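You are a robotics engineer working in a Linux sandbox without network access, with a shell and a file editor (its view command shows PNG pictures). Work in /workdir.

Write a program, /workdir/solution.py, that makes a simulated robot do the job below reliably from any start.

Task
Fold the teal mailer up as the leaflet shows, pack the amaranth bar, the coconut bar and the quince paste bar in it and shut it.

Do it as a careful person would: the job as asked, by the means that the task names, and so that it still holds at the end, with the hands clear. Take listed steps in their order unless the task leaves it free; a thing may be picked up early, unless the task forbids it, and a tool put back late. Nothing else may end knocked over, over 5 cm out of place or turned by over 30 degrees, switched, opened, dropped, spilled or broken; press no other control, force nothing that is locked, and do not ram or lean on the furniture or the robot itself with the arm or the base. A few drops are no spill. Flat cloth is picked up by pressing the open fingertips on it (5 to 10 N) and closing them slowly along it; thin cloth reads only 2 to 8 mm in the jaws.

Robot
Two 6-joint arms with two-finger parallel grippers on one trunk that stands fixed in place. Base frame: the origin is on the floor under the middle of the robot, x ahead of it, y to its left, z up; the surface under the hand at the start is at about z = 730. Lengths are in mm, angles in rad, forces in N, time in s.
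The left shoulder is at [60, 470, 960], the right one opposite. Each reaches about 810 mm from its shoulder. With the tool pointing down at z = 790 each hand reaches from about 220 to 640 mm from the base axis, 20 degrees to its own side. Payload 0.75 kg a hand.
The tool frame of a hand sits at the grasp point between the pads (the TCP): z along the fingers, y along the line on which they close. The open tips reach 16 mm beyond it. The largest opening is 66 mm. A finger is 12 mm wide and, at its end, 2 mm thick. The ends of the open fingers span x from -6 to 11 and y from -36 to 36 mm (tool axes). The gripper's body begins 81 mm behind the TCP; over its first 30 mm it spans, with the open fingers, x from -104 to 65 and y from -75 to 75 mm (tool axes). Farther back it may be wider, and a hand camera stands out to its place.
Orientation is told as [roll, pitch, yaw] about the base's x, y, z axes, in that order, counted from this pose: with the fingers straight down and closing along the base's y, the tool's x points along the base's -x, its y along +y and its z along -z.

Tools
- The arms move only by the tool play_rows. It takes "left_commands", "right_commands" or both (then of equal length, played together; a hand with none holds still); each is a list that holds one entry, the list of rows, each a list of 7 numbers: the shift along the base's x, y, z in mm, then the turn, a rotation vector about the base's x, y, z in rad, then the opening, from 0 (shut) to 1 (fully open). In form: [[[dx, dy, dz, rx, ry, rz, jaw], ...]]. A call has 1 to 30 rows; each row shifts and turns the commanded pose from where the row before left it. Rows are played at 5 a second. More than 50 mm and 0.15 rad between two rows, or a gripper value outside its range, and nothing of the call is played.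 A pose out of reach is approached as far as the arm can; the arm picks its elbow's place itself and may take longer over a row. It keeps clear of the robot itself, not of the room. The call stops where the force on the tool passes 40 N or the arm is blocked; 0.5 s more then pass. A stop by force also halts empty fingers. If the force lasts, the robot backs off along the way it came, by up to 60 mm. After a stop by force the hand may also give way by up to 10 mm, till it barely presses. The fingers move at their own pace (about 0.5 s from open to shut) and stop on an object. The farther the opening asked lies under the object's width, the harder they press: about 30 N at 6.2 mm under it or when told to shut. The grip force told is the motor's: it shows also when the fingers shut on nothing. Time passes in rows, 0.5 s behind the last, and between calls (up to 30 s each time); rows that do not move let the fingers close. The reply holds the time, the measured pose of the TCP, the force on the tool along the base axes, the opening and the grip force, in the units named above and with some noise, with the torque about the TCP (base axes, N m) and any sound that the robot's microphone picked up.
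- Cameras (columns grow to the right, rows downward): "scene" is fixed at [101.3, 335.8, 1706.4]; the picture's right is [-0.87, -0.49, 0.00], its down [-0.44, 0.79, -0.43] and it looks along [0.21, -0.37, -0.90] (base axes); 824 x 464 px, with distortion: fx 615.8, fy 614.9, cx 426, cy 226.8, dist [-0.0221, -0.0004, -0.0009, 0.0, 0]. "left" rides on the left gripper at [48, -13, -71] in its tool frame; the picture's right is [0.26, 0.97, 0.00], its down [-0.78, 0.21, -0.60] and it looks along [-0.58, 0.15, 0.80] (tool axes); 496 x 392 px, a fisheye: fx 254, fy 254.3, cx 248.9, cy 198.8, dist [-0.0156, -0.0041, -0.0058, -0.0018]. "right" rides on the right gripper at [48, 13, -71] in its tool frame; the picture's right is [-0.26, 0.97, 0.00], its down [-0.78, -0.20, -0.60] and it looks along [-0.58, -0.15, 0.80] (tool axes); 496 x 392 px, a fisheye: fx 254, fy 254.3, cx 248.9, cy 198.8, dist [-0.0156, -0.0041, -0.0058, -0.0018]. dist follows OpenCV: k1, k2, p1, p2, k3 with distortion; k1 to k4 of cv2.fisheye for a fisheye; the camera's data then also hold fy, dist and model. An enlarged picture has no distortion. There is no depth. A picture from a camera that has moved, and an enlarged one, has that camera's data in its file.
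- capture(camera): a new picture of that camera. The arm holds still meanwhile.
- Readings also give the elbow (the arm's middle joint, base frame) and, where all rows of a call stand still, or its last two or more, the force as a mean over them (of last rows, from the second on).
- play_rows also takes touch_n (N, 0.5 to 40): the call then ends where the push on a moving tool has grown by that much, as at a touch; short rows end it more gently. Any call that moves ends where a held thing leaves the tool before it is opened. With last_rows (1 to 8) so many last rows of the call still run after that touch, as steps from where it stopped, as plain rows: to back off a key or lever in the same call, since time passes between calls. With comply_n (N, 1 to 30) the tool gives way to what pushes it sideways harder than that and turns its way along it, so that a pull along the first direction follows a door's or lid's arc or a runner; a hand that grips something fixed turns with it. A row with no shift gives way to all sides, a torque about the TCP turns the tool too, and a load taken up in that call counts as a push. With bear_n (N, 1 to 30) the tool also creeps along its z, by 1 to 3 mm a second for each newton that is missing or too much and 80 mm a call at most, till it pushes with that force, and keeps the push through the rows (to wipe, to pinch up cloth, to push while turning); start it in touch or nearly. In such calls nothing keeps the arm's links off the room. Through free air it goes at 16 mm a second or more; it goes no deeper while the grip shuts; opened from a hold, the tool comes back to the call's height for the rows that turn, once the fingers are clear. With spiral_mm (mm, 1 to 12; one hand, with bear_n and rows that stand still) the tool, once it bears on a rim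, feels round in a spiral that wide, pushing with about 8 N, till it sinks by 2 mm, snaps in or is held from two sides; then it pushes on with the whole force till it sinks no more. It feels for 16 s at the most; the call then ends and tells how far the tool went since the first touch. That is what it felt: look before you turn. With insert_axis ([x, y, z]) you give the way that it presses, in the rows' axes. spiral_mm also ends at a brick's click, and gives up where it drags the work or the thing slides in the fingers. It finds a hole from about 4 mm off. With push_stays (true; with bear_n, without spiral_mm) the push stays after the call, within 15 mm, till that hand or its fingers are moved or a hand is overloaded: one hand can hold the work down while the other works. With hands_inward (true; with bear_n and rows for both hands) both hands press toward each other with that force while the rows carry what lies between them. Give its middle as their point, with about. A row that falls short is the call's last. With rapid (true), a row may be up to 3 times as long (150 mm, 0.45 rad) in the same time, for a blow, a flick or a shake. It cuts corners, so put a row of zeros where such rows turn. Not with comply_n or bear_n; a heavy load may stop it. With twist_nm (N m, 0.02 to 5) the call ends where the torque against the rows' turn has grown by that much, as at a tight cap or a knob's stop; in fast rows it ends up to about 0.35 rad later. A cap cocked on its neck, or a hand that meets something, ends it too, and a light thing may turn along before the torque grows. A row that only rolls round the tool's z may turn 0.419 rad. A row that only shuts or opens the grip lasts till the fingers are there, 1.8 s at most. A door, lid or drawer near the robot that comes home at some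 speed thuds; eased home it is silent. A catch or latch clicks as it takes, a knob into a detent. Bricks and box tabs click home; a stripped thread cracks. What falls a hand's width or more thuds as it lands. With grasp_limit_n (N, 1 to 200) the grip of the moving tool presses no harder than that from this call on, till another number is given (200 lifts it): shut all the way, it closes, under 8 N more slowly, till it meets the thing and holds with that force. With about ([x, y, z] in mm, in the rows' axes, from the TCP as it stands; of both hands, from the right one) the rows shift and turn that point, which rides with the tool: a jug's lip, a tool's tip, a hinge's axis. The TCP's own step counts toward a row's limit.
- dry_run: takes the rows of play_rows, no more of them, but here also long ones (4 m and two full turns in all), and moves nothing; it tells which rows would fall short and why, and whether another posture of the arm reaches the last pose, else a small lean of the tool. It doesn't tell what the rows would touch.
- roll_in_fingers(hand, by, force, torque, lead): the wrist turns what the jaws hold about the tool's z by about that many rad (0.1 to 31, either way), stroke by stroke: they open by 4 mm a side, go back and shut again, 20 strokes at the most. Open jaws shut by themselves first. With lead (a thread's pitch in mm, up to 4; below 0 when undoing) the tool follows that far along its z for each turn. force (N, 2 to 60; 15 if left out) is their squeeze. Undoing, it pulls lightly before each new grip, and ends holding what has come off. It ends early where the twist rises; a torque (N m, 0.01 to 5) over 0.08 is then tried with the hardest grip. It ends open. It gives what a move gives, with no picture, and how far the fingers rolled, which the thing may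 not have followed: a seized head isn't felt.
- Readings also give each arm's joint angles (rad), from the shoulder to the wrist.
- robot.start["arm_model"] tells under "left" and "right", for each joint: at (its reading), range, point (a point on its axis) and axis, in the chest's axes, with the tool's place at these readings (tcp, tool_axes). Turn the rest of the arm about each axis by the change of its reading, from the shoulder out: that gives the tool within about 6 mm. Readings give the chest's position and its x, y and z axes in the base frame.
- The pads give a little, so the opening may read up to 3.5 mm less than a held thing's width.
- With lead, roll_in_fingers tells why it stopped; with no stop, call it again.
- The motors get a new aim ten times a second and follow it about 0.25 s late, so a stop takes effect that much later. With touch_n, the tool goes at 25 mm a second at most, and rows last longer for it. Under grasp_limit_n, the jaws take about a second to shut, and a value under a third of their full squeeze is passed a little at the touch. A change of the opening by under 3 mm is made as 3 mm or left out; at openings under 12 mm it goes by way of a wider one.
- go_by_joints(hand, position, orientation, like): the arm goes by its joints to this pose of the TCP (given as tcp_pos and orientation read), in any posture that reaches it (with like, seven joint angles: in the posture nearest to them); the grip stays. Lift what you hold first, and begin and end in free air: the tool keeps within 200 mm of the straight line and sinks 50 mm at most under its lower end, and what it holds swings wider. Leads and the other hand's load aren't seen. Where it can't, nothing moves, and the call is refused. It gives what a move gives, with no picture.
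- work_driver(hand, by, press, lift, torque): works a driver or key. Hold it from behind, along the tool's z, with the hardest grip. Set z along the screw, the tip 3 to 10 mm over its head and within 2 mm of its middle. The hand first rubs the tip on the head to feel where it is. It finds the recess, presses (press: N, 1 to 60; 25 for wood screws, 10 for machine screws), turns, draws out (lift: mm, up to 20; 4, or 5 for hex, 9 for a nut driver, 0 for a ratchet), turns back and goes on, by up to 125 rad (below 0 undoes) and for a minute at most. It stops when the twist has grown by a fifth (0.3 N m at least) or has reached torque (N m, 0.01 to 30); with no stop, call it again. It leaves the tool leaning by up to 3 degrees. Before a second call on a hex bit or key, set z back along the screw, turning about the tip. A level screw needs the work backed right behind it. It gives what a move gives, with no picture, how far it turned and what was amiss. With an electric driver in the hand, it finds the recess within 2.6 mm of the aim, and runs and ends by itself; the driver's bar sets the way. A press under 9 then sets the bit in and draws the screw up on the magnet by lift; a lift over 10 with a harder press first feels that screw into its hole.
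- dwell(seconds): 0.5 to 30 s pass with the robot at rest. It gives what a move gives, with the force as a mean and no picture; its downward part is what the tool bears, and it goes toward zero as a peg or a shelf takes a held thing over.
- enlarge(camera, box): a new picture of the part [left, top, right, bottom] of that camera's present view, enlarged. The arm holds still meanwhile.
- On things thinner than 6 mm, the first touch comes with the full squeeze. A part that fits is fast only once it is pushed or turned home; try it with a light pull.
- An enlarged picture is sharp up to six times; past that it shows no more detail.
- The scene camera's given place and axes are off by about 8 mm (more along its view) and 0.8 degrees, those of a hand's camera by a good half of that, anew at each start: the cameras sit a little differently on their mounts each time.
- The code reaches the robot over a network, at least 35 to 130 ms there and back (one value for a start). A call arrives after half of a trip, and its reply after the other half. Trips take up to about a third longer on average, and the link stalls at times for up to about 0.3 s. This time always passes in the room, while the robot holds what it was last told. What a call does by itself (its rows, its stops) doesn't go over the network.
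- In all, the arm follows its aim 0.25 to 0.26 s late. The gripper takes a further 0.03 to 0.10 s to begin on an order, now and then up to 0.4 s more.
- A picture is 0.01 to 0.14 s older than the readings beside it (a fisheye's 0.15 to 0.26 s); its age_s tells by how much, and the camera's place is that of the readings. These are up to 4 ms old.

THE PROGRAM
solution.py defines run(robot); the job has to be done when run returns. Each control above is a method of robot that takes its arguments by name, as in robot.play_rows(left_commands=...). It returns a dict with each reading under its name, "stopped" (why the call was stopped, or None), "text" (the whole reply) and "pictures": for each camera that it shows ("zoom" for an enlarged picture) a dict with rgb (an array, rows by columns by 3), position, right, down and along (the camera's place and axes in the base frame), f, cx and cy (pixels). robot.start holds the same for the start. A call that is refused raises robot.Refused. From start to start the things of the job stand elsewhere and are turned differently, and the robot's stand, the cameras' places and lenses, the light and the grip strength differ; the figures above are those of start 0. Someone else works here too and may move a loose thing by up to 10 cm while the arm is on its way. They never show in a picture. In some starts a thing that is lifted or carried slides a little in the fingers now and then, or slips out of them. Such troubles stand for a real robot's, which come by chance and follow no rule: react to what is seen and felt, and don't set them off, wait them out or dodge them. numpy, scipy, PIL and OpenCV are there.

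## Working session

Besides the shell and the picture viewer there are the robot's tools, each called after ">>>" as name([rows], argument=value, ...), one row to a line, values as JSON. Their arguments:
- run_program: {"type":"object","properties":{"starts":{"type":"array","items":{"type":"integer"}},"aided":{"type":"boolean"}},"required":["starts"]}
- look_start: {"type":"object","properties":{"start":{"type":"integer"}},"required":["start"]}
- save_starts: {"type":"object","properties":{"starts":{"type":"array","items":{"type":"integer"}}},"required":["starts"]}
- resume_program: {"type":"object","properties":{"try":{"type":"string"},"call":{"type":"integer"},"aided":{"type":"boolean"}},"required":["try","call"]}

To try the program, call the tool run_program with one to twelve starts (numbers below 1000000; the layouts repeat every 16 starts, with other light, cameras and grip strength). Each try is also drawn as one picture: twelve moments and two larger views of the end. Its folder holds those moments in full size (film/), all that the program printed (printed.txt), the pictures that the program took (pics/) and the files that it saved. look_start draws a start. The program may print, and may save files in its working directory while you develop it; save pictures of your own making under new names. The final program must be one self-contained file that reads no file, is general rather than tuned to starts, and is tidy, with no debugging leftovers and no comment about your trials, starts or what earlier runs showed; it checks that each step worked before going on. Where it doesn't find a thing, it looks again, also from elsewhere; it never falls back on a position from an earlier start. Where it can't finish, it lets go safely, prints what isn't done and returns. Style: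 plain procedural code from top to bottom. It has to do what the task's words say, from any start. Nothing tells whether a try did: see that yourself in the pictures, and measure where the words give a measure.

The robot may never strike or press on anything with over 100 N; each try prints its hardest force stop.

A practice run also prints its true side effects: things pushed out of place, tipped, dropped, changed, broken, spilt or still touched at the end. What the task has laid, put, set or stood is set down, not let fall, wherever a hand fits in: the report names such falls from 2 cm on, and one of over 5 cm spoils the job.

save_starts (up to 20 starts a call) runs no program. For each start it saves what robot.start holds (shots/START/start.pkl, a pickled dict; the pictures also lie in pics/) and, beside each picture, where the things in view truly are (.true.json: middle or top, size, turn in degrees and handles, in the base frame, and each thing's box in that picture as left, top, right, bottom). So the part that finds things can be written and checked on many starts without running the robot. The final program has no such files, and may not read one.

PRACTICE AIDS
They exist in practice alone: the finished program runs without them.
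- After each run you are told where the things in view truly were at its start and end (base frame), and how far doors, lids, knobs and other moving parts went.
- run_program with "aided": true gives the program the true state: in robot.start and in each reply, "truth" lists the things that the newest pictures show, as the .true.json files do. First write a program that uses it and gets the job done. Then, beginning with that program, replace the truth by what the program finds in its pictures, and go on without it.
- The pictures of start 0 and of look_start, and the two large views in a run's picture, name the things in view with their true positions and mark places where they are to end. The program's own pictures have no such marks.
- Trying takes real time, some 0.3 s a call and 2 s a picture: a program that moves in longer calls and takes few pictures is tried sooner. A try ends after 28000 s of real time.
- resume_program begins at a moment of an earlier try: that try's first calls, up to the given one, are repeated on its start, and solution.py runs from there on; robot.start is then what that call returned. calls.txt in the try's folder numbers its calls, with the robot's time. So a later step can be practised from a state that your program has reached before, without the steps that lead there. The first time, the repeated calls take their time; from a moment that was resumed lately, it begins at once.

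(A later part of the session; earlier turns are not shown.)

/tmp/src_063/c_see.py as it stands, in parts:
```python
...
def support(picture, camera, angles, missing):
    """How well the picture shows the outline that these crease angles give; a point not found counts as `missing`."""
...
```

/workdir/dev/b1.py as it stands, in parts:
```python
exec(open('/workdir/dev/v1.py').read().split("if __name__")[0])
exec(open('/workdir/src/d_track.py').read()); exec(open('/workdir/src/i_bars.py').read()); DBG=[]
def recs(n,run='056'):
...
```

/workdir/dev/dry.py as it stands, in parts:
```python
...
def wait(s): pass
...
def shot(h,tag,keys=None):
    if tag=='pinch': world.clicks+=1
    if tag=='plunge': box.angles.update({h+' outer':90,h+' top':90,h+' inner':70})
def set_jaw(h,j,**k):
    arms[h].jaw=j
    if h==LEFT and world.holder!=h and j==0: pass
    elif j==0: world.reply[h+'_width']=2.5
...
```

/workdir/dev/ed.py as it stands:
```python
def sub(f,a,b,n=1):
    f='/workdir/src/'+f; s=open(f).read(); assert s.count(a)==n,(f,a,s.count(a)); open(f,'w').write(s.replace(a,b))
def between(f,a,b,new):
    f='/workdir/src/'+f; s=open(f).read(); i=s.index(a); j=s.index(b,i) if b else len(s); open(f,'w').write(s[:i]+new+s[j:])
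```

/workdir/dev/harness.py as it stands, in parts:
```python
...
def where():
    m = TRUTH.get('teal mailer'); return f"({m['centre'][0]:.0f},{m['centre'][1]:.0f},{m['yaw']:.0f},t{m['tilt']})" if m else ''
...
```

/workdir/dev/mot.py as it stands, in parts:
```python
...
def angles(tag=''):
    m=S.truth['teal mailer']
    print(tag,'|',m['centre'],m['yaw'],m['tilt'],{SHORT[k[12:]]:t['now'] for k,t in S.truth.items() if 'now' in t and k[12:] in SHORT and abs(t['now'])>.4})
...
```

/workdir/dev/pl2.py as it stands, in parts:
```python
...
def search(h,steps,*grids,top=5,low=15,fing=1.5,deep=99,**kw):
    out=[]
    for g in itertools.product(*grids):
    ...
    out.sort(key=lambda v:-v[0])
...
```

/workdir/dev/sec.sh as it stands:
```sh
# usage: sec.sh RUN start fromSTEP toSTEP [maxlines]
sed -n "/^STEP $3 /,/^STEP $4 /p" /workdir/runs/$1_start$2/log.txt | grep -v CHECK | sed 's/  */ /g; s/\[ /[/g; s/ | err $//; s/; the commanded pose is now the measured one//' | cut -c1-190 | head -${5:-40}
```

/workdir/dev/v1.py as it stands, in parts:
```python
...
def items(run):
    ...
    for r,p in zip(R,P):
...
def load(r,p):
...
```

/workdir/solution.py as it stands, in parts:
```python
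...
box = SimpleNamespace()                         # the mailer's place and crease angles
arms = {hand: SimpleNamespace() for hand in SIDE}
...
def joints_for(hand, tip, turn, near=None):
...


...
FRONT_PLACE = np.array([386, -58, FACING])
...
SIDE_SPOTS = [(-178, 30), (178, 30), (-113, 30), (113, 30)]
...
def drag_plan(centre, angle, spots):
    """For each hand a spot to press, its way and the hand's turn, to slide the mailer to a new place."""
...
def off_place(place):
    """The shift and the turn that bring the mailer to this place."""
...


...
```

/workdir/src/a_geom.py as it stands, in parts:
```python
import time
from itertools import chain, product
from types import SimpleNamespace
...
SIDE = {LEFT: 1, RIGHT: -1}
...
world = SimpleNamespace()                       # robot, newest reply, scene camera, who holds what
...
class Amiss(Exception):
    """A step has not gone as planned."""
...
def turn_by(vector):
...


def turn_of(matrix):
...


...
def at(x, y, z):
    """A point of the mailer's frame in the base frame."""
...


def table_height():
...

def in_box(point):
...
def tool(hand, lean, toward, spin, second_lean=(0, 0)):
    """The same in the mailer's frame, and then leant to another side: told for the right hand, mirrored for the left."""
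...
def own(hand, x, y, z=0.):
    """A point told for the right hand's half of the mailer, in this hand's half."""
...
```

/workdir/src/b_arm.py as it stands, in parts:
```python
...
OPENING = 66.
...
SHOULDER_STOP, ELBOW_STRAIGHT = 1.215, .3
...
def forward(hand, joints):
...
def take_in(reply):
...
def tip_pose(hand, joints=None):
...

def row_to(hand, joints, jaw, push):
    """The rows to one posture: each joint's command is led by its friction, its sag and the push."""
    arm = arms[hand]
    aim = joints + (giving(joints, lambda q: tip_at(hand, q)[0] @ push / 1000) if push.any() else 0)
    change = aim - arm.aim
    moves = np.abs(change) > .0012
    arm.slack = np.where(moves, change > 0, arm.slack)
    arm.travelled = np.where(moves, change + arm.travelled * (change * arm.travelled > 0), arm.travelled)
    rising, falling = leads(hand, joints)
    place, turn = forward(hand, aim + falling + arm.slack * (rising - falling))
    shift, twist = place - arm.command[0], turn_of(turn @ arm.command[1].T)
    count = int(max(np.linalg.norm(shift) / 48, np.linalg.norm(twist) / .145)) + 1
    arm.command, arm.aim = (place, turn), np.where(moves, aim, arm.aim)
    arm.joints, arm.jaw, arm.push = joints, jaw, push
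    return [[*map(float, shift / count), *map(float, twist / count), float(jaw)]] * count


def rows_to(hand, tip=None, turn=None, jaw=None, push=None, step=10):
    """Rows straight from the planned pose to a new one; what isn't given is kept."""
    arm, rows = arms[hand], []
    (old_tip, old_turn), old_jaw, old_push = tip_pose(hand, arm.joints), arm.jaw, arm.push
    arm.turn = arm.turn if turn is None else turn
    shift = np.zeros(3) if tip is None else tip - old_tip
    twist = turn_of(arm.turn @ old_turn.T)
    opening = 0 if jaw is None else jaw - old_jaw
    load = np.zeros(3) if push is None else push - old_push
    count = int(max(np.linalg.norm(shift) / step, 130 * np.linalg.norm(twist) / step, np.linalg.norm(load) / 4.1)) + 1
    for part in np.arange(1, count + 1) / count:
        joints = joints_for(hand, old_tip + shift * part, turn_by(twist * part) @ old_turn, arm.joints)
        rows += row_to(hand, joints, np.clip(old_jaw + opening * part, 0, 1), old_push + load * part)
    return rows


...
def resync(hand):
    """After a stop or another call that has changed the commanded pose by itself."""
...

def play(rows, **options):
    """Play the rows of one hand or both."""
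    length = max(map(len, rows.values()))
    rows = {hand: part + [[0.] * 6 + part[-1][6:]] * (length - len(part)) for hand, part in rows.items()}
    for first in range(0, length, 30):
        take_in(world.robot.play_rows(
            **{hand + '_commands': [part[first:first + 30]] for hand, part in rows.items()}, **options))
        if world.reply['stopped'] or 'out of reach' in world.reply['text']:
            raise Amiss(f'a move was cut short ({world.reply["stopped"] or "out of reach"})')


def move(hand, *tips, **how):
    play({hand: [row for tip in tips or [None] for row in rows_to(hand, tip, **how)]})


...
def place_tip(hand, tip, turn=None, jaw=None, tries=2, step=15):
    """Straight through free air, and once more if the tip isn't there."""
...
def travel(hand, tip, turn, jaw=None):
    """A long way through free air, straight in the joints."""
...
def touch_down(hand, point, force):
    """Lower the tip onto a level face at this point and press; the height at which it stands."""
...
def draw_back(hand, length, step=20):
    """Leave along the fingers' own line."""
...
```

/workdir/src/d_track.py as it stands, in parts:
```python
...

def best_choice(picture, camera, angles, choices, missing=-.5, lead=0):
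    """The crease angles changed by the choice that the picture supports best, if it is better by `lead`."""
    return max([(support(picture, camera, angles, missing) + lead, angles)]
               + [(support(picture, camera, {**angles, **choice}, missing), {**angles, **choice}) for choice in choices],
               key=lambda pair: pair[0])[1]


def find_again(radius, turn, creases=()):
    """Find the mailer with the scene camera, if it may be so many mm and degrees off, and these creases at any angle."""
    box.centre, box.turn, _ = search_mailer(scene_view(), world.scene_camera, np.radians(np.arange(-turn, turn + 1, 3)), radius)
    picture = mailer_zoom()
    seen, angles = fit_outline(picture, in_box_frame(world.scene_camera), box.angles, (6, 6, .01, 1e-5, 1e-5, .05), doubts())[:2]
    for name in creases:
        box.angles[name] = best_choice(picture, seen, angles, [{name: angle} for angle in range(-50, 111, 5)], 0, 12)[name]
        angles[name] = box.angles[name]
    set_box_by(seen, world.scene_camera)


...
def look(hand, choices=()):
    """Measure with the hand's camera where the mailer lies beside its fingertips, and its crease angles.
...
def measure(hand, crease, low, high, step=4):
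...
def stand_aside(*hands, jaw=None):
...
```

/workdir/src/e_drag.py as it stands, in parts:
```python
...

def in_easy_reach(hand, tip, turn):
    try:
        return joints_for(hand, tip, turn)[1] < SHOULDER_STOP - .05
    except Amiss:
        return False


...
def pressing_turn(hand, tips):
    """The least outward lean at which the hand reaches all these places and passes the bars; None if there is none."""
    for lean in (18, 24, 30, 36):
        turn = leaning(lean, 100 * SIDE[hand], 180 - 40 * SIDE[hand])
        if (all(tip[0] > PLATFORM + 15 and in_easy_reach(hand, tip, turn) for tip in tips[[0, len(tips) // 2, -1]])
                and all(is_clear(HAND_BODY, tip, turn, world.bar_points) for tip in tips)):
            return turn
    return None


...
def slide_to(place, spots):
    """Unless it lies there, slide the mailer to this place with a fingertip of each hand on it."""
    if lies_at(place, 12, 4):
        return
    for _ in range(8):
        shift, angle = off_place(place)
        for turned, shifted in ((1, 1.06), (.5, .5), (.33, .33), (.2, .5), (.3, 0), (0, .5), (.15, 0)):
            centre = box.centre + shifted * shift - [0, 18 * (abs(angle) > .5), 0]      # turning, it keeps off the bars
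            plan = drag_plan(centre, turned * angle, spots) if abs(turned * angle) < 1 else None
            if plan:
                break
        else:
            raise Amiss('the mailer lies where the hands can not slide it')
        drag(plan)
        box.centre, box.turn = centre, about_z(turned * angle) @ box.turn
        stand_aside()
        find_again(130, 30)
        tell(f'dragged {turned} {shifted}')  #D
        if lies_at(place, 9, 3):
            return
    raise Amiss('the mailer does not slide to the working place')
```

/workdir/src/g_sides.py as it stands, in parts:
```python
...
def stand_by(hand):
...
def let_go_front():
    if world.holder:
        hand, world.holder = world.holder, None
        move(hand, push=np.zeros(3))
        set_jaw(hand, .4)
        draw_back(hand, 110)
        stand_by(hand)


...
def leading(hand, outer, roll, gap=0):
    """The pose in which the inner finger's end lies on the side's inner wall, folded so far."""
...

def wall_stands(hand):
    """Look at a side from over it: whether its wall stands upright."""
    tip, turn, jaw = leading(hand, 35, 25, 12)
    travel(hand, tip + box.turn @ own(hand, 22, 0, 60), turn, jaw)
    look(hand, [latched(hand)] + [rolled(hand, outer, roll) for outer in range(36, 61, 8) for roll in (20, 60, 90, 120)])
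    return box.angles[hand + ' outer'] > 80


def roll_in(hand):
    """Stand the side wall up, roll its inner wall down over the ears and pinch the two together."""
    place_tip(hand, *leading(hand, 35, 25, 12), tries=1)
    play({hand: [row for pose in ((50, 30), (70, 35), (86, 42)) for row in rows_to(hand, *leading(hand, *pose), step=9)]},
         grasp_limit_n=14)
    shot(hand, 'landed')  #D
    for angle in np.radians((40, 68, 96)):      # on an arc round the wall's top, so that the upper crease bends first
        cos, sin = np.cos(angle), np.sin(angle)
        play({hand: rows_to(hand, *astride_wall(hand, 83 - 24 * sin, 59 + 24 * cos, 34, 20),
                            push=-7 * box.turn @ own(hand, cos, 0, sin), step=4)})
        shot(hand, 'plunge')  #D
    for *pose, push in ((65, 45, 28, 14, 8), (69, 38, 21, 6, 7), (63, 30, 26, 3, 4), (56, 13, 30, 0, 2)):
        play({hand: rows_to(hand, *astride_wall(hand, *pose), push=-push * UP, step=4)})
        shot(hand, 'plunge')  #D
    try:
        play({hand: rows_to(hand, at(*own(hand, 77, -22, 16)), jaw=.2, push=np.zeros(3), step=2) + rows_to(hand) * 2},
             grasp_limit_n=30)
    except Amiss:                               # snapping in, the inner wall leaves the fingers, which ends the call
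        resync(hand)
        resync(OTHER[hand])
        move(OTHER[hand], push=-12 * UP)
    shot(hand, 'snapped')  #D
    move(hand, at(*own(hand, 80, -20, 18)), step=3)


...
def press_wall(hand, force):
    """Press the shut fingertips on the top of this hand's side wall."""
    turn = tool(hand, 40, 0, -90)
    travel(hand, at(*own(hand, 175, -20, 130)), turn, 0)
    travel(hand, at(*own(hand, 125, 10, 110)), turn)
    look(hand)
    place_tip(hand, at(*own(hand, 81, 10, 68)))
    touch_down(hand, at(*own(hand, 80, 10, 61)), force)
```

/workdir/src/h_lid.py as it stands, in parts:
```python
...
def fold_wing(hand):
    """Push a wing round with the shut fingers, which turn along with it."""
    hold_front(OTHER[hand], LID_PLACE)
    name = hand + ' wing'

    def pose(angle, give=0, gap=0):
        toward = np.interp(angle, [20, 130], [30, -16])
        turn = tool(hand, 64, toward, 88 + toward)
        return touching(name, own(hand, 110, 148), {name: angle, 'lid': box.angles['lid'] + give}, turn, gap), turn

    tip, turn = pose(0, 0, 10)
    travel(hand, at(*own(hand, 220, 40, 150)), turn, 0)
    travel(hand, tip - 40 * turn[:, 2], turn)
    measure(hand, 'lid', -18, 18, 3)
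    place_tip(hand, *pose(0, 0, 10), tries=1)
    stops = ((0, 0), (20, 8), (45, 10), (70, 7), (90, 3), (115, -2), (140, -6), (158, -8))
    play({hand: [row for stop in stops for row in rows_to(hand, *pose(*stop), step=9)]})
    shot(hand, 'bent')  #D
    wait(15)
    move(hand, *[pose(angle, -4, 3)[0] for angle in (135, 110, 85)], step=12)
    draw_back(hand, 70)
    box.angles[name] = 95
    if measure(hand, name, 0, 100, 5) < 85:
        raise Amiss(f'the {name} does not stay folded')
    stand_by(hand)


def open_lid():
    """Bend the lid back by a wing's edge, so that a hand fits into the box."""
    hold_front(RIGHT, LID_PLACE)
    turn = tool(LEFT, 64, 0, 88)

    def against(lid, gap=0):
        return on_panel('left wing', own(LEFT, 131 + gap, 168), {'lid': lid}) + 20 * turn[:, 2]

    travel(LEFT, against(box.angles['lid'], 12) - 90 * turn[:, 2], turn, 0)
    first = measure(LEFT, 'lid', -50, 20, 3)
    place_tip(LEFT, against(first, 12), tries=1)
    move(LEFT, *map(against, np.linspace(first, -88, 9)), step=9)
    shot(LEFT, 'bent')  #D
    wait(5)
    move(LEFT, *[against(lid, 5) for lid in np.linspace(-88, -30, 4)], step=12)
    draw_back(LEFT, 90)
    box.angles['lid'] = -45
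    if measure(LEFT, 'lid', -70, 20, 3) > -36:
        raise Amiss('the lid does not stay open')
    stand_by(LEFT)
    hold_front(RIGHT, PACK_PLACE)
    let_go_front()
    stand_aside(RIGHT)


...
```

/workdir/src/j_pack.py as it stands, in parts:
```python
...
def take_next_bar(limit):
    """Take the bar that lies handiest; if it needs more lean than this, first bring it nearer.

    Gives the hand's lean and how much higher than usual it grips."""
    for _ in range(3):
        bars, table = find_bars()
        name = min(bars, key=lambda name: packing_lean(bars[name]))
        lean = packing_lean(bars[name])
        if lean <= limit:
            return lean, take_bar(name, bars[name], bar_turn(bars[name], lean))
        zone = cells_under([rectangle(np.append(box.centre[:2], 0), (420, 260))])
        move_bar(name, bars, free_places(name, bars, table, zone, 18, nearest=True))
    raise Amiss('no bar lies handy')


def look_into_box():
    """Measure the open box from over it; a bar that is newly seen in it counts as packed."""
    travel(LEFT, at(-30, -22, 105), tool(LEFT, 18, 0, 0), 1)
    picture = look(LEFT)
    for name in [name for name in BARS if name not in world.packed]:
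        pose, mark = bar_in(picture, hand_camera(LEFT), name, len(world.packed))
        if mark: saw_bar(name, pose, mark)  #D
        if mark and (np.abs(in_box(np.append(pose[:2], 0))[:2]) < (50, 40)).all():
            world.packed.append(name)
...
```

```bash
cd /workdir; for s in 64 69 89; do echo == $s; sh dev/sec.sh 068 $s 16 18 30; done | cut -c1-170; echo == 72; sh dev/sec.sh 068 72 4 5 14 | cut -c1-200
```

```text
== 64
STEP 16 fold the right wing
[418 t=799] look r 235 0.94 [0 1 -1] (376,50,-93,t1)
[421 t=806] bent lid=-18 Rwing=123 (379,53,-91,t1) tip [39 35 95] miss [0 -4 -4] F [4 -6 0] w 0.0
[425 t=825] look r 143 0.87 [3 -7 0] (380,53,-91,t1) lid=-6 Rwing=69 | err Rwing=-7
[425 t=825] AMISS fold the right wing | the right wing does not stay folded | at ['fold_wing']
[438 t=850] look l 35 1.0 [2 -2 0] (380,51,-91,t0) | err Rwing=-7
[445 t=863] look r 239 0.94 [0 4 -1] (380,52,-91,t1) | err Rwing=-9
[448 t=871] bent lid=-8 Rwing=159 (380,53,-90,t0) tip [37 39 98] miss [-2 -2 -2] F [4 -3 2] w 0.0
[452 t=890] look r 125 0.9 [1 -1 1] (380,53,-90,t0) lid=-6 Rwing=96
STEP 17 fold the left wing
[460 t=904] look r 82 0.92 [-1 -2 0] (382,52,-91,t0)
[466 t=912] look l 183 0.92 [0 4 -3] (382,52,-90,t2)
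[469 t=919] bent lid=-8 Lwing=154 (382,50,-91,t0) tip [-37 38 100] miss [2 -2 0] F [-3 -5 2] w 0.0
[473 t=938] look l 127 0.92 [-3 -2 0] (382,49,-91,t1) lid=-6 Lwing=93
STEP 18 open the lid wide
== 69
STEP 16 fold the right wing
[394 t=765] look r 196 0.92 [0 1 -2] (368,46,-92,t2)
[397 t=772] bent lid=-5 Rwing=158 (368,46,-92,t0) tip [38 37 99] miss [-1 -2 0] F [4 -4 2] w 0.0
[401 t=791] look r 147 0.91 [2 -2 0] (368,47,-92,t1) lid=-3 Rwing=96
STEP 17 fold the left wing
[409 t=806] look r 47 0.92 [-4 3 0] (368,42,-93,t0)
[415 t=813] look l 181 0.87 [3 7 -4] (367,43,-92,t3)
[418 t=820] bent Lwing=110 lid=-18 (369,39,-94,t1) tip [-38 33 95] miss [1 -2 -3] F [-4 -7 1] w 0.0
[422 t=839] look l 133 0.88 [-9 -8 -2] (369,38,-94,t2) Lwing=60 | err lid=13
[422 t=839] AMISS fold the left wing | the left wing does not stay folded | at ['fold_wing']
[434 t=868] look r 48 0.94 [2 2 0] (367,39,-93,t0) lid=-6 | err tuck=-15
[440 t=880] look l 182 0.88 [-1 5 -3] (367,39,-93,t2)
[443 t=887] bent Lwing=153 lid=-8 (366,38,-93,t0) tip [-38 39 99] miss [1 -1 -1] F [-3 -5 2] w 0.0
[447 t=906] look l 123 0.93 [-6 -3 -1] (366,37,-93,t1) Lwing=92 lid=-6
STEP 18 open the lid wide
== 89
STEP 16 fold the right wing
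[431 t=822] look r 195 0.94 [-1 0 -2] (371,47,-93,t2)
[434 t=829] bent Rwing=123 lid=-17 (373,50,-92,t1) tip [39 34 94] miss [0 -5 -5] F [4 -6 0] w 0.0
[438 t=848] look r 120 0.9 [3 -5 0] (374,50,-92,t1) Rwing=66 lid=-5 | err Rwing=-8
[438 t=848] AMISS fold the right wing | the right wing does not stay folded | at ['fold_wing']
[451 t=878] look l 73 0.95 [2 2 0] (374,48,-92,t0)
[458 t=891] look r 183 0.88 [-1 2 -4] (374,48,-92,t3)
[461 t=898] bent Rwing=159 lid=-8 (374,49,-92,t1) tip [38 38 98] miss [-1 0 -1] F [4 -6 2] w 0.0
[465 t=917] look r 137 0.98 [3 0 0] (373,50,-92,t1) Rwing=95 lid=-5
STEP 17 fold the left wing
[473 t=931] look r 40 0.93 [-3 -2 0] (375,47,-92,t0)
[479 t=939] look l 186 0.92 [-1 6 -2] (374,46,-92,t3)
[482 t=946] bent Lwing=108 lid=-21 (376,41,-94,t0) tip [-36 36 97] miss [3 -4 -2] F [-2 -6 2] w 0.0
[486 t=965] look l 164 0.92 [-8 -7 0] (376,41,-94,t1) Lwing=61 lid=-8
[486 t=965] AMISS fold the left wing | the left wing does not stay folded | at ['fold_wing']
[498 t=995] look r 80 0.86 [2 1 0] (375,42,-93,t0)
[504 t=1007] look l 211 0.92 [-1 6 -1] (374,41,-93,t2)
[507 t=1015] bent Lwing=153 lid=-10 (374,40,-94,t0) tip [-38 39 99] miss [1 -3 -2] F [-3 -6 3] w 0.0
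[511 t=1034] look l 144 0.95 [-4 -1 0] (374,40,-94,t1) Lwing=92 lid=-8
STEP 18 open the lid wide
== 72
STEP 4 raise the front
 TEXT 147 stopped in row 5 (right hand): the force on the tool passed its limit at 40 N (the readings are from after the stop)
[147 t=229] AMISS raise the front | a move was cut short (stopped in row 5 (right hand): the force on the tool passed its limit at 40 N (the readings are from after the stop); the comman | a
 drag l way [90. -7.] lag [0. 1. -1.] F [-8. 5. 10.] spot [-178. 30.]
 drag r way [109. -7.] lag [1. -0. -1.] F [-9. -2. 10.] spot [178. 30.]
[161 t=251] dragged 1 1.06 est (388,-57,-91) (386,-53,-91,t0) back=29
[163 t=254] look l 86 0.9 [1 0 1] (386,-53,-91,t0) back=25 lid=-0
[168 t=264] look r 101 0.97 [2 4 0] (382,-50,-91,t0)
[174 t=274] prising front=36 (383,-49,-91,t0) tip [-26 -65 42] miss [1 -2 -5] F [-2 -12 1] w 66.0
[176 t=276] prised front=14 (383,-49,-91,t0) tip [-27 -81 45] miss [0 0 -1] F [-5 2 -3] w 66.0
[178 t=278] look r 118 0.9 [1 -1 0] (383,-49,-91,t0)
[182 t=286] bent front=136 LFear=-2 RFear=-2 (383,-49,-91,t0) tip [36 14 46] miss [-2 0 2] F [4 -6 7] w 66.0
[186 t=320] look r 157 0.81 [0 0 -1] (383,-49,-90,t0) front=83
STEP 5 raise the back
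```

```bash
cd /workdir; sh dev/sec.sh 068 72 3 4 14 | cut -c1-200; ls runs/068_start72; sed -n 140,152p runs/068_start72/calls.txt | cut -c1-400; grep -h "passed its limit" runs/06[0-8]*/log.txt | grep AMISS | cut -c1-60,170-300
```

```text
STEP 3 lift the lid off the table
[122 t=189] look l 104 0.87 [-2 0 1] (289,-51,-92,t0)
[126 t=194] look r 155 0.9 [4 1 1] (288,-50,-92,t0)
[132 t=204] prising back=30 lid=13 (286,-49,-93,t0) tip [30 142 108] miss [5 -6 -1] F [-5 10 0] w 66.0
[134 t=205] prised back=17 lid=5 (286,-49,-93,t0) tip [29 163 108] miss [3 -1 1] F [4 -6 0] w 65.6
[136 t=207] look r 164 0.92 [-1 3 1] (286,-49,-93,t0) back=9 lid=0
[139 t=214] bent back=70 lid=10 (285,-49,-93,t0) tip [27 55 149] miss [0 -1 0] F [-4 6 0] w 66.0
[142 t=217] look r 147 0.95 [-1 -1 1] (285,-49,-93,t0) back=33 lid=1 | err tuck=-16
STEP 4 raise the front
calls.txt
film
film.png
log.txt
pics
printed.txt
rec.pkl
s1.pkl
s10.pkl
s11.pkl
s12.pkl
s13.pkl
s14.pkl
s15.pkl
s16.pkl
s17.pkl
s18.pkl
s19.pkl
s2.pkl
s20.pkl
s21.pkl
s22.pkl
s3.pkl
s4.pkl
s5.pkl
s6.pkl
s7.pkl
s8.pkl
s9.pkl
shut.pkl
solution.py
140 216.0 s play_rows
141 217.2 s play_rows
142 217.5 s capture
143 219.9 s play_rows
144 223.3 s play_rows
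145 225.7 s play_rows
146 227.3 s play_rows
147 228.8 s play_rows
148 229.6 s go_by_joints
149 230.4 s go_by_joints
150 232.2 s play_rows
151 234.1 s play_rows
152 236.4 s play_rows
[143 t=227] AMISS raise the front | a move was cut short (st stop); the comma | at ['raise_front', 'slide_to', 'drag']
[165 t=293] AMISS raise the back | a move was cut short (stostop); the comma | at ['raise_back', 'swing', 'play']
[219 t=372] AMISS raise the back | a move was cut short (stostop); the comma | at ['raise_back', 'swing', 'play']
[193 t=349] AMISS raise the back | a move was cut short (stostop); the comma | at ['raise_back', 'swing', 'play']
[170 t=302] AMISS raise the back | a move was cut short (stostop); the comma | at ['raise_back', 'swing', 'play']
[282 t=493] AMISS raise the back | a move was cut short (stostop); the comma | at ['raise_back', 'swing', 'play']
[141 t=257] AMISS raise the back | a move was cut short (stostop); the comma | at ['raise_back', 'swing', 'play']
[172 t=316] AMISS raise the back | a move was cut short (stostop); the comma | at ['raise_back', 'swing', 'play']
[147 t=229] AMISS raise the front | a move was cut short (ststop); the comman | at ['raise_front', 'slide_to', 'drag']
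```

```bash
cd /workdir; grep -l "raise_front', 'slide_to', 'drag'" runs/0*/log.txt; cat > /tmp/t1.py <<'E'
import os,sys,pickle
os.makedirs('/tmp/dry_start15',exist_ok=True); os.chdir('/tmp/dry_start15')
exec(open('/workdir/solution.py').read())
np.set_printoptions(precision=2)
for run in sys.argv[1:]:
    d=pickle.load(open(f'/workdir/runs/{run}/s4.pkl','rb')); vars(world).update(d['world']); vars(box).update(d['box'])
    for h in arms: vars(arms[h]).update(d['arms'][h])
    shift,angle=off_place(FRONT_PLACE)
    plan=drag_plan(box.centre+1.06*shift,angle,SIDE_SPOTS)
    print(run,box.centre,d['truth']['teal mailer']['centre'])
    for h,(way,turn) in plan.items():
        print(h,way[0],way[-1],turn[:,2],'off',arms[h].offset,joints_for(h,way[0],turn),joints_for(h,way[-1],turn), 'err',arms[h].errors)
E
python3 /tmp/t1.py 068_start72 068_start65 068_start64; cat runs/068_start72/printed.txt | head
```

```text
runs/060_start17/log.txt
runs/068_start72/log.txt
068_start72 [289.23 -49.67 731.06] [284.0, -46.0, 731.0]
left [330.74 126.   731.06] [421.81 119.5  731.06] [ 0.05 -0.3  -0.95] off [-0.    0.    0.53] [ 0.82  0.55  1.98  0.46  0.39 -0.31] [ 0.68  0.7   1.65  0.37  0.59 -0.33] err [ 0.    0.   -0.    0.   -0.01  0.02  0.47 -1.3  -0.03 -0.13 -0.15  0.1 ]
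right [ 307.6  -229.25  731.06] [ 421.81 -236.5   731.06] [ 0.05  0.3  -0.95] off [-0.    0.    0.91] [ 0.62  0.41  2.31  0.92  0.29 -0.86] [ 0.43  0.58  1.93  0.6   0.52 -0.69] err [ 0.02  0.    0.   -0.06 -0.01 -0.02 -0.47  1.3   0.47  0.35  0.11 -0.22]
068_start65 [279.61 -51.23 731.33] [277.0, -50.0, 731.0]
left [321.05 124.46 731.33] [422.38 119.59 731.33] [ 0.05 -0.3  -0.95] off [ 0.   -0.    0.32] [ 0.83  0.55  1.99  0.5   0.37 -0.22] [ 0.67  0.71  1.64  0.41  0.58 -0.26] err [ 0.01 -0.    0.   -0.03  0.01 -0.05  0.01 -0.57  0.36 -0.12 -0.16 -0.07]
right [ 298.04 -230.79  731.33] [ 422.38 -236.41  731.33] [ 0.05  0.3  -0.95] off [-0.    0.    1.05] [ 0.64  0.39  2.35  0.92  0.27 -0.89] [ 0.44  0.57  1.93  0.55  0.52 -0.68] err [ 0.01  0.   -0.   -0.01 -0.   -0.02 -0.01  0.57 -0.18  0.1   0.11 -0.1 ]
068_start64 [280.08 -47.25 730.09] [282.0, -41.0, 731.0]
left [317.16 129.41 730.09] [422.36 119.36 730.09] [ 0.05 -0.3  -0.95] off [ 0.   -0.   -0.05] [ 0.84  0.54  2.01  0.44  0.37 -0.26] [ 0.68  0.72  1.63  0.33  0.6  -0.27] err [ 0.   -0.    0.    0.04 -0.01 -0.04 -0.15  0.68  0.28  0.32 -0.09 -0.26]
right [ 302.95 -226.31  730.09] [ 422.36 -236.64  730.09] [ 0.05  0.3  -0.95] off [-0.    0.    0.87] [ 0.66  0.42  2.31  0.91  0.24 -0.89] [ 0.45  0.58  1.92  0.57  0.47 -0.71] err [-0.   -0.    0.01 -0.03  0.04  0.    0.15 -0.68  1.06  0.42  0.38 -0.51]
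raise the front: a move was cut short (stopped in row 5 (right hand): the force on the tool passed its limit at 40 N (the readings are from after the stop); the commanded pose is now the measured one)
fold the right wing: the right wing does not stay folded
shut the lid: the lid does not stay shut
shut the lid: the lid does not stay shut
shut the lid: the lid does not stay shut
shut the lid: the lid does not stay shut
```

```bash
cd /workdir; cp -r src /tmp/src_068; cat > /tmp/e1.py <<'E'
exec(open('/workdir/dev/ed.py').read())
S='/workdir/src/'
# --- play: go on after card has sprung out of the fingers
sub(S+'a_geom.py','import time\n','import re\nimport time\n')
sub(S+'b_arm.py','''def row_to(hand, joints, jaw, push):''','''def rows_between(start, end, jaw):
    """Rows from one commanded pose to another."""
    shift, twist = end[0] - start[0], turn_of(end[1] @ start[1].T)
    count = int(max(np.linalg.norm(shift) / 48, np.linalg.norm(twist) / .145)) + 1
    return [[*map(float, shift / count), *map(float, twist / count), float(jaw)]] * count


def row_to(hand, joints, jaw, push):''')
between(S+'b_arm.py','    place, turn = forward(hand, aim + falling','def rows_to(','''    start, arm.command = arm.command, forward(hand, aim + falling + arm.slack * (rising - falling))
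    arm.aim, arm.joints, arm.jaw, arm.push = np.where(moves, aim, arm.aim), joints, jaw, push
    return rows_between(start, arm.command, jaw)


''')
between(S+'b_arm.py','def play(rows','def move(','''def rows_on(hand, left_over):
    """After a stop: rows that lead back to the plan, and on through the rows that are left of it."""
    arm = arms[hand]
    plan, (place, turn) = dict(vars(arm)), arm.command
    for row in left_over[::-1]:
        place, turn = place - row[:3], turn_by(row[3:6]).T @ turn
    resync(hand)
    rows = rows_between(arm.command, (place, turn), left_over[0][6] if left_over else arm.jaw) + left_over
    vars(arm).update(plan)
    return rows


def play(rows, **options):
    """Play the rows of one hand or both. Card that springs out from between loose fingers ends a call, but not the move."""
    length = max(map(len, rows.values()))
    rows = {hand: part + [[0.] * 6 + part[-1][6:]] * (length - len(part)) for hand, part in rows.items()}
    for first in range(0, length, 30):
        take_in(world.robot.play_rows(
            **{hand + '_commands': [part[first:first + 30]] for hand, part in rows.items()}, **options))
        sprung = re.search(r'row (\\d+) \\((\\w+) hand\\): the held thing left', world.reply['stopped'] or '')
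        if sprung and sprung[2] != world.holder and not world.carried:
            return play({hand: rows_on(hand, rows.get(hand, [])[first + int(sprung[1]):]) for hand in SIDE})
        if world.reply['stopped'] or 'out of reach' in world.reply['text']:
            raise Amiss(f'a move was cut short ({world.reply["stopped"] or "out of reach"})')


''')
between(S+'g_sides.py','    try:\n        play({hand: rows_to(hand, at(*own(hand, 77',"    shot(hand, 'snapped')",'''    play({hand: rows_to(hand, at(*own(hand, 77, -22, 16)), jaw=.2, push=np.zeros(3), step=2) + rows_to(hand) * 2},
         grasp_limit_n=30)
''')
E
cat dev/ed.py; python3 /tmp/e1.py; sed -n '/^def row_to/,/^def rows_to/p' src/b_arm.py; sed -n '/^def roll_in/,/^def roll_side/p' src/g_sides.py | tail -9
```

```text
def sub(f,a,b,n=1):
    f='/workdir/src/'+f; s=open(f).read(); assert s.count(a)==n,(f,a,s.count(a)); open(f,'w').write(s.replace(a,b))
def between(f,a,b,new):
    f='/workdir/src/'+f; s=open(f).read(); i=s.index(a); j=s.index(b,i) if b else len(s); open(f,'w').write(s[:i]+new+s[j:])
def row_to(hand, joints, jaw, push):
    """The rows to one posture: each joint's command is led by its friction, its sag and the push."""
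    arm = arms[hand]
    aim = joints + (giving(joints, lambda q: tip_at(hand, q)[0] @ push / 1000) if push.any() else 0)
    change = aim - arm.aim
    moves = np.abs(change) > .0012
    arm.slack = np.where(moves, change > 0, arm.slack)
    arm.travelled = np.where(moves, change + arm.travelled * (change * arm.travelled > 0), arm.travelled)
    rising, falling = leads(hand, joints)
    place, turn = forward(hand, aim + falling + arm.slack * (rising - falling))
    shift, twist = place - arm.command[0], turn_of(turn @ arm.command[1].T)
    count = int(max(np.linalg.norm(shift) / 48, np.linalg.norm(twist) / .145)) + 1
    arm.command, arm.aim = (place, turn), np.where(moves, aim, arm.aim)
    arm.joints, arm.jaw, arm.push = joints, jaw, push
    return [[*map(float, shift / count), *map(float, twist / count), float(jaw)]] * count


def rows_to(hand, tip=None, turn=None, jaw=None, push=None, step=10):
    except Amiss:                               # snapping in, the inner wall leaves the fingers, which ends the call
        resync(hand)
        resync(OTHER[hand])
        move(OTHER[hand], push=-12 * UP)
    shot(hand, 'snapped')  #D
    move(hand, at(*own(hand, 80, -20, 18)), step=3)


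def roll_side(hand):Traceback (most recent call last):
  File "/tmp/e1.py", line 4, in <module>
    sub(S+'a_geom.py','import time\n','import re\nimport time\n')
    ~~~^^^^^^^^^^^^^^^^^^^^^^^^^^^^^^^^^^^^^^^^^^^^^^^^^^^^^^^^^^
  File "<string>", line 2, in sub
FileNotFoundError: [Errno 2] No such file or directory: '/workdir/src//workdir/src/a_geom.py'
```

```bash
cd /workdir; for s in 65 66; do echo == $s; sh dev/sec.sh 068 $s 11 13 36; done | cut -c1-180
```

```text
== 65
STEP 11 raise the left side
[305 t=619] look l 87 0.89 [2 -1 -1] (364,-59,-92,t0) | err LFear=6
[311 t=628] prising Louter=14 Ltop=14 Linner=24 (365,-61,-93,t0) tip [-156 -29 49] miss [5 -2 -4] F [-6 -1 1] w 40.3
[313 t=630] prised Louter=0 Ltop=1 Linner=8 (365,-61,-93,t0) tip [-179 -29 54] miss [-2 -1 -2] F [4 3 -2] w 40.0
[315 t=631] look l 100 0.88 [-3 -4 0] (365,-61,-93,t0) | err LFear=6
[318 t=639] up Louter=90 LFear=90 Ltop=16 Linner=23 (365,-61,-93,t0) tip [-36 -23 106] miss [0 1 2] F [-6 -4 0] w 40.3
[322 t=646] look l 207 0.95 [0 0 1] (365,-61,-93,t0) Louter=50 LFear=84 Ltop=5 Linner=10
STEP 12 roll the left side over
[327 t=653] look l 102 0.86 [1 2 1] (372,-62,-87,t0) front=87 | err RFear=7 Ltop=37 Linner=68
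[330 t=660] landed Louter=90 LFear=90 Ltop=14 Linner=18 (371,-63,-87,t0) tip [-87 -12 81] miss [0 5 1] F [-6 -2 1] w 27.7
[332 t=661] plunge Ltop=30 Linner=24 (371,-63,-87,t0) tip [-80 -13 75] miss [3 4 3] F [-6 -1 3] w 34.3
[334 t=662] plunge Ltop=60 (371,-63,-87,t0) tip [-74 -14 61] miss [3 3 -1] F [-3 -2 4] w 34.6
[336 t=664] plunge Louter=87 LBear=89 Ltop=80 Linner=50 (371,-63,-87,t0) tip [-80 -16 44] miss [-5 1 -6] F [2 1 6] w 34.9
[338 t=666] plunge Louter=89 Ltop=91 Linner=63 (371,-63,-87,t0) tip [-81 -18 37] miss [-2 -1 -5] F [-1 1 4] w 27.2
[340 t=669] plunge Linner=73 (371,-63,-87,t0) tip [-81 -19 34] miss [-1 -2 -3] F [-2 -2 3] w 21.1
[342 t=670] plunge Linner=70 (371,-63,-87,t0) tip [-78 -18 27] miss [-2 0 -3] F [-4 -4 2] w 24.3
[344 t=672] plunge LBear=91 (371,-64,-87,t0) tip [-72 -16 12] miss [-1 2 -1] F [-6 -4 3] w 30.7
[346 t=674] snapped LBear=89 Ltop=72 Linner=102 (370,-64,-86,t0) tip [-79 -17 12] miss [-2 5 -4] F [8 6 -4] w 14.2
[351 t=680] pinch Ltop=75 Linner=106 (369,-63,-86,t0) tip [-82 -20 14] miss [-2 0 -4] F [16 10 16] w 8.5
 TEXT 353 heard: click
[355 t=685] pinch back=87 Ltop=86 Linner=94 (364,-59,-84,t0) tip [-87 -27 9] miss [-7 -7 -9] F [25 4 17] w 9.1
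[360 t=692] look l 108 0.86 [0 2 0] (369,-65,-88,t3) front=90 back=88 lid=8 | err RFear=7 RBear=5 LFear=-6
STEP 13 lean the lid clear of the right side
== 66
STEP 11 raise the left side
[301 t=608] look l 119 0.96 [-1 0 -1] (371,-64,-87,t0) front=87
[307 t=617] prising Linner=35 Ltop=15 Louter=4 (372,-67,-88,t0) tip [-159 -28 46] miss [2 -1 -7] F [-7 -3 2] w 40.4
[309 t=619] prised Linner=13 Ltop=1 Louter=0 (372,-67,-88,t0) tip [-177 -24 58] miss [1 3 2] F [4 4 -2] w 40.0
[311 t=620] look l 128 0.96 [-2 -4 0] (372,-67,-88,t0) | err RFear=7
[314 t=628] up Linner=30 Ltop=14 Louter=90 (372,-67,-88,t0) tip [-35 -23 103] miss [0 1 -1] F [-7 -3 2] w 40.1
[318 t=635] look l 253 0.92 [0 0 1] (372,-67,-88,t0) Linner=15 Ltop=3 Louter=50
STEP 12 roll the left side over
[320 t=638] look l 113 0.81 [0 1 0] (372,-67,-88,t0) | err Linner=83 Ltop=78 Louter=40 RBear=6 RFear=6
[324 t=650] look l 98 0.73 [-2 1 1] (372,-67,-88,t0) | err Linner=83 Ltop=78 Louter=42 RBear=6 RFear=6
[324 t=650] look l 76 0.55 [30 2 -2] (372,-67,-88,t0) | err Linner=83 Ltop=78 Louter=41 RBear=6 RFear=6
[324 t=650] look l 76 0.46 [30 -3 -7] (372,-67,-88,t0) | err LBear=46 Linner=83 Ltop=78 lid=-11 tuck=8 Louter=30 back=10 LFear=38 RBear=-34 RFear=6
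[328 t=656] pressed Linner=19 Ltop=5 Louter=32 (372,-67,-88,t0) tip [-97 1 30] miss [-17 -9 -31] F [-3 2 3] w 0.0
STEP 13 lean the lid clear of the right side
```

```bash
cd /workdir; sed -i "s|^S='/workdir/src/'|S=''|" /tmp/e1.py; python3 /tmp/e1.py; cat > /tmp/e2.py <<'E'
exec(open('/workdir/dev/ed.py').read())
# --- wall_stands
between('g_sides.py','def wall_stands','    look(hand, [latched','''def wall_stands(hand):
    """Look at a side from over it: whether its wall stands upright."""
    travel(hand, at(*own(hand, 115, -38, 135)), tool(hand, 20, 0, 90, (10, -90)), 28 / OPENING)
''')
sub('g_sides.py','''    place_tip(hand, *leading(hand, 35, 25, 12), tries=1)
''','''    tip, turn, jaw = leading(hand, 35, 25, 12)
    travel(hand, tip + box.turn @ own(hand, 22, 0, 60), turn, jaw)
    place_tip(hand, tip, tries=1)
''')
sub('g_sides.py','''    touch_down(hand, at(*own(hand, 80, 10, 61)), force)
''','''    if touch_down(hand, at(*own(hand, 80, 10, 61)), force) < box.centre[2] + 46:
        raise Amiss(f'the {hand} wall does not bear the fingers')
''')
# --- wings
between('h_lid.py','    tip, turn = pose(0, 0, 10)','def open_lid','''    for _ in range(3):
        tip, turn = pose(0, 0, 10)
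        travel(hand, at(*own(hand, 220, 40, 150)), turn, 0)
        travel(hand, tip - 40 * turn[:, 2], turn)
        measure(hand, 'lid', -18, 18, 3)
        place_tip(hand, *pose(0, 0, 10), tries=1)
        stops = ((0, 0), (20, 8), (45, 10), (70, 7), (90, 3), (115, -2), (140, -6), (158, -8))
        play({hand: [row for stop in stops for row in rows_to(hand, *pose(*stop), step=9)]})
        shot(hand, 'bent')  #D
        wait(15)
        move(hand, *[pose(angle, -4, 3)[0] for angle in (135, 110, 85)], step=12)
        draw_back(hand, 70)
        box.angles[name] = 95
        if measure(hand, name, 0, 100, 5) > 85:
            return stand_by(hand)
    raise Amiss(f'the {name} does not stay folded')


''')
# --- drags keep the wrist bent
sub('e_drag.py','''def in_easy_reach(hand, tip, turn):
    try:
        return joints_for(hand, tip, turn)[1] < SHOULDER_STOP - .05
    except Amiss:
        return False
''','''def in_easy_reach(hand, tip, turn, wrist_bend=0):
    try:
        joints = joints_for(hand, tip, turn)
    except Amiss:
        return False
    return joints[1] < SHOULDER_STOP - .05 and joints[4] > wrist_bend
''')
sub('e_drag.py','''    """The least outward lean at which the hand reaches all these places and passes the bars; None if there is none."""
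    for lean in (18, 24, 30, 36):''','''    """An outward lean at which the hand reaches all these places with a bent wrist and passes the bars, or None."""
    for lean in (18, 24, 30, 36, 12, 6):''')
sub('e_drag.py','in_easy_reach(hand, tip, turn) for tip in tips[[0','in_easy_reach(hand, tip, turn, .36) for tip in tips[[0')
# --- clear_hands
between('k_main.py','    if world.holder:\n        set_jaw','    stand_aside()','''    for hand in sorted(SIDE, key=lambda hand: hand == world.holder):
        if 1 < world.reply[hand + '_width'] < 36:
            set_jaw(hand, (world.reply[hand + '_width'] + 22) / OPENING)
        if tip_pose(hand)[0][2] < table_height() + 150:
            draw_back(hand, 100)
        if np.linalg.norm(in_box(tip_pose(hand)[0])[:2]) < 200 and box.angles.get('back', 0) > 45:
            stand_by(hand)
    world.holder = None
''')
# --- crease search
between('d_track.py','def best_choice','def find_again','''def best_choice(picture, camera, angles, choices):
    """The crease angles, as they are or changed by the choice that the picture supports best."""
    return max([{**angles, **choice} for choice in ({}, *choices)], key=lambda angles: support(picture, camera, angles, -.5))


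''')
sub('d_track.py','''        box.angles[name] = best_choice(picture, seen, angles, [{name: angle} for angle in range(-50, 111, 5)], 0, 12)[name]
        angles[name] = box.angles[name]
''','''        marks = {angle: support(picture, seen, {**angles, name: angle}, 0) - .3 * abs(angle - angles[name])
                 for angle in (angles[name], *range(-50, 111, 5))}
        marks[angles[name]] += 10
        angles[name] = box.angles[name] = max(marks, key=marks.get)
''')
E
python3 /tmp/e2.py; grep -n "support(" src/*.py; grep -n "best_choice" src/*.py dev/*.py
```

```text
src/c_see.py:135:def support(picture, camera, angles, missing):
src/d_track.py:81:    return max([{**angles, **choice} for choice in ({}, *choices)], key=lambda angles: support(picture, camera, angles, -.5))
src/d_track.py:90:        marks = {angle: support(picture, seen, {**angles, name: angle}, 0) - .3 * abs(angle - angles[name])
src/d_track.py:79:def best_choice(picture, camera, angles, choices):
src/d_track.py:148:            angles = best_choice(picture, *fit(seen, angles)[:2], choices)
```

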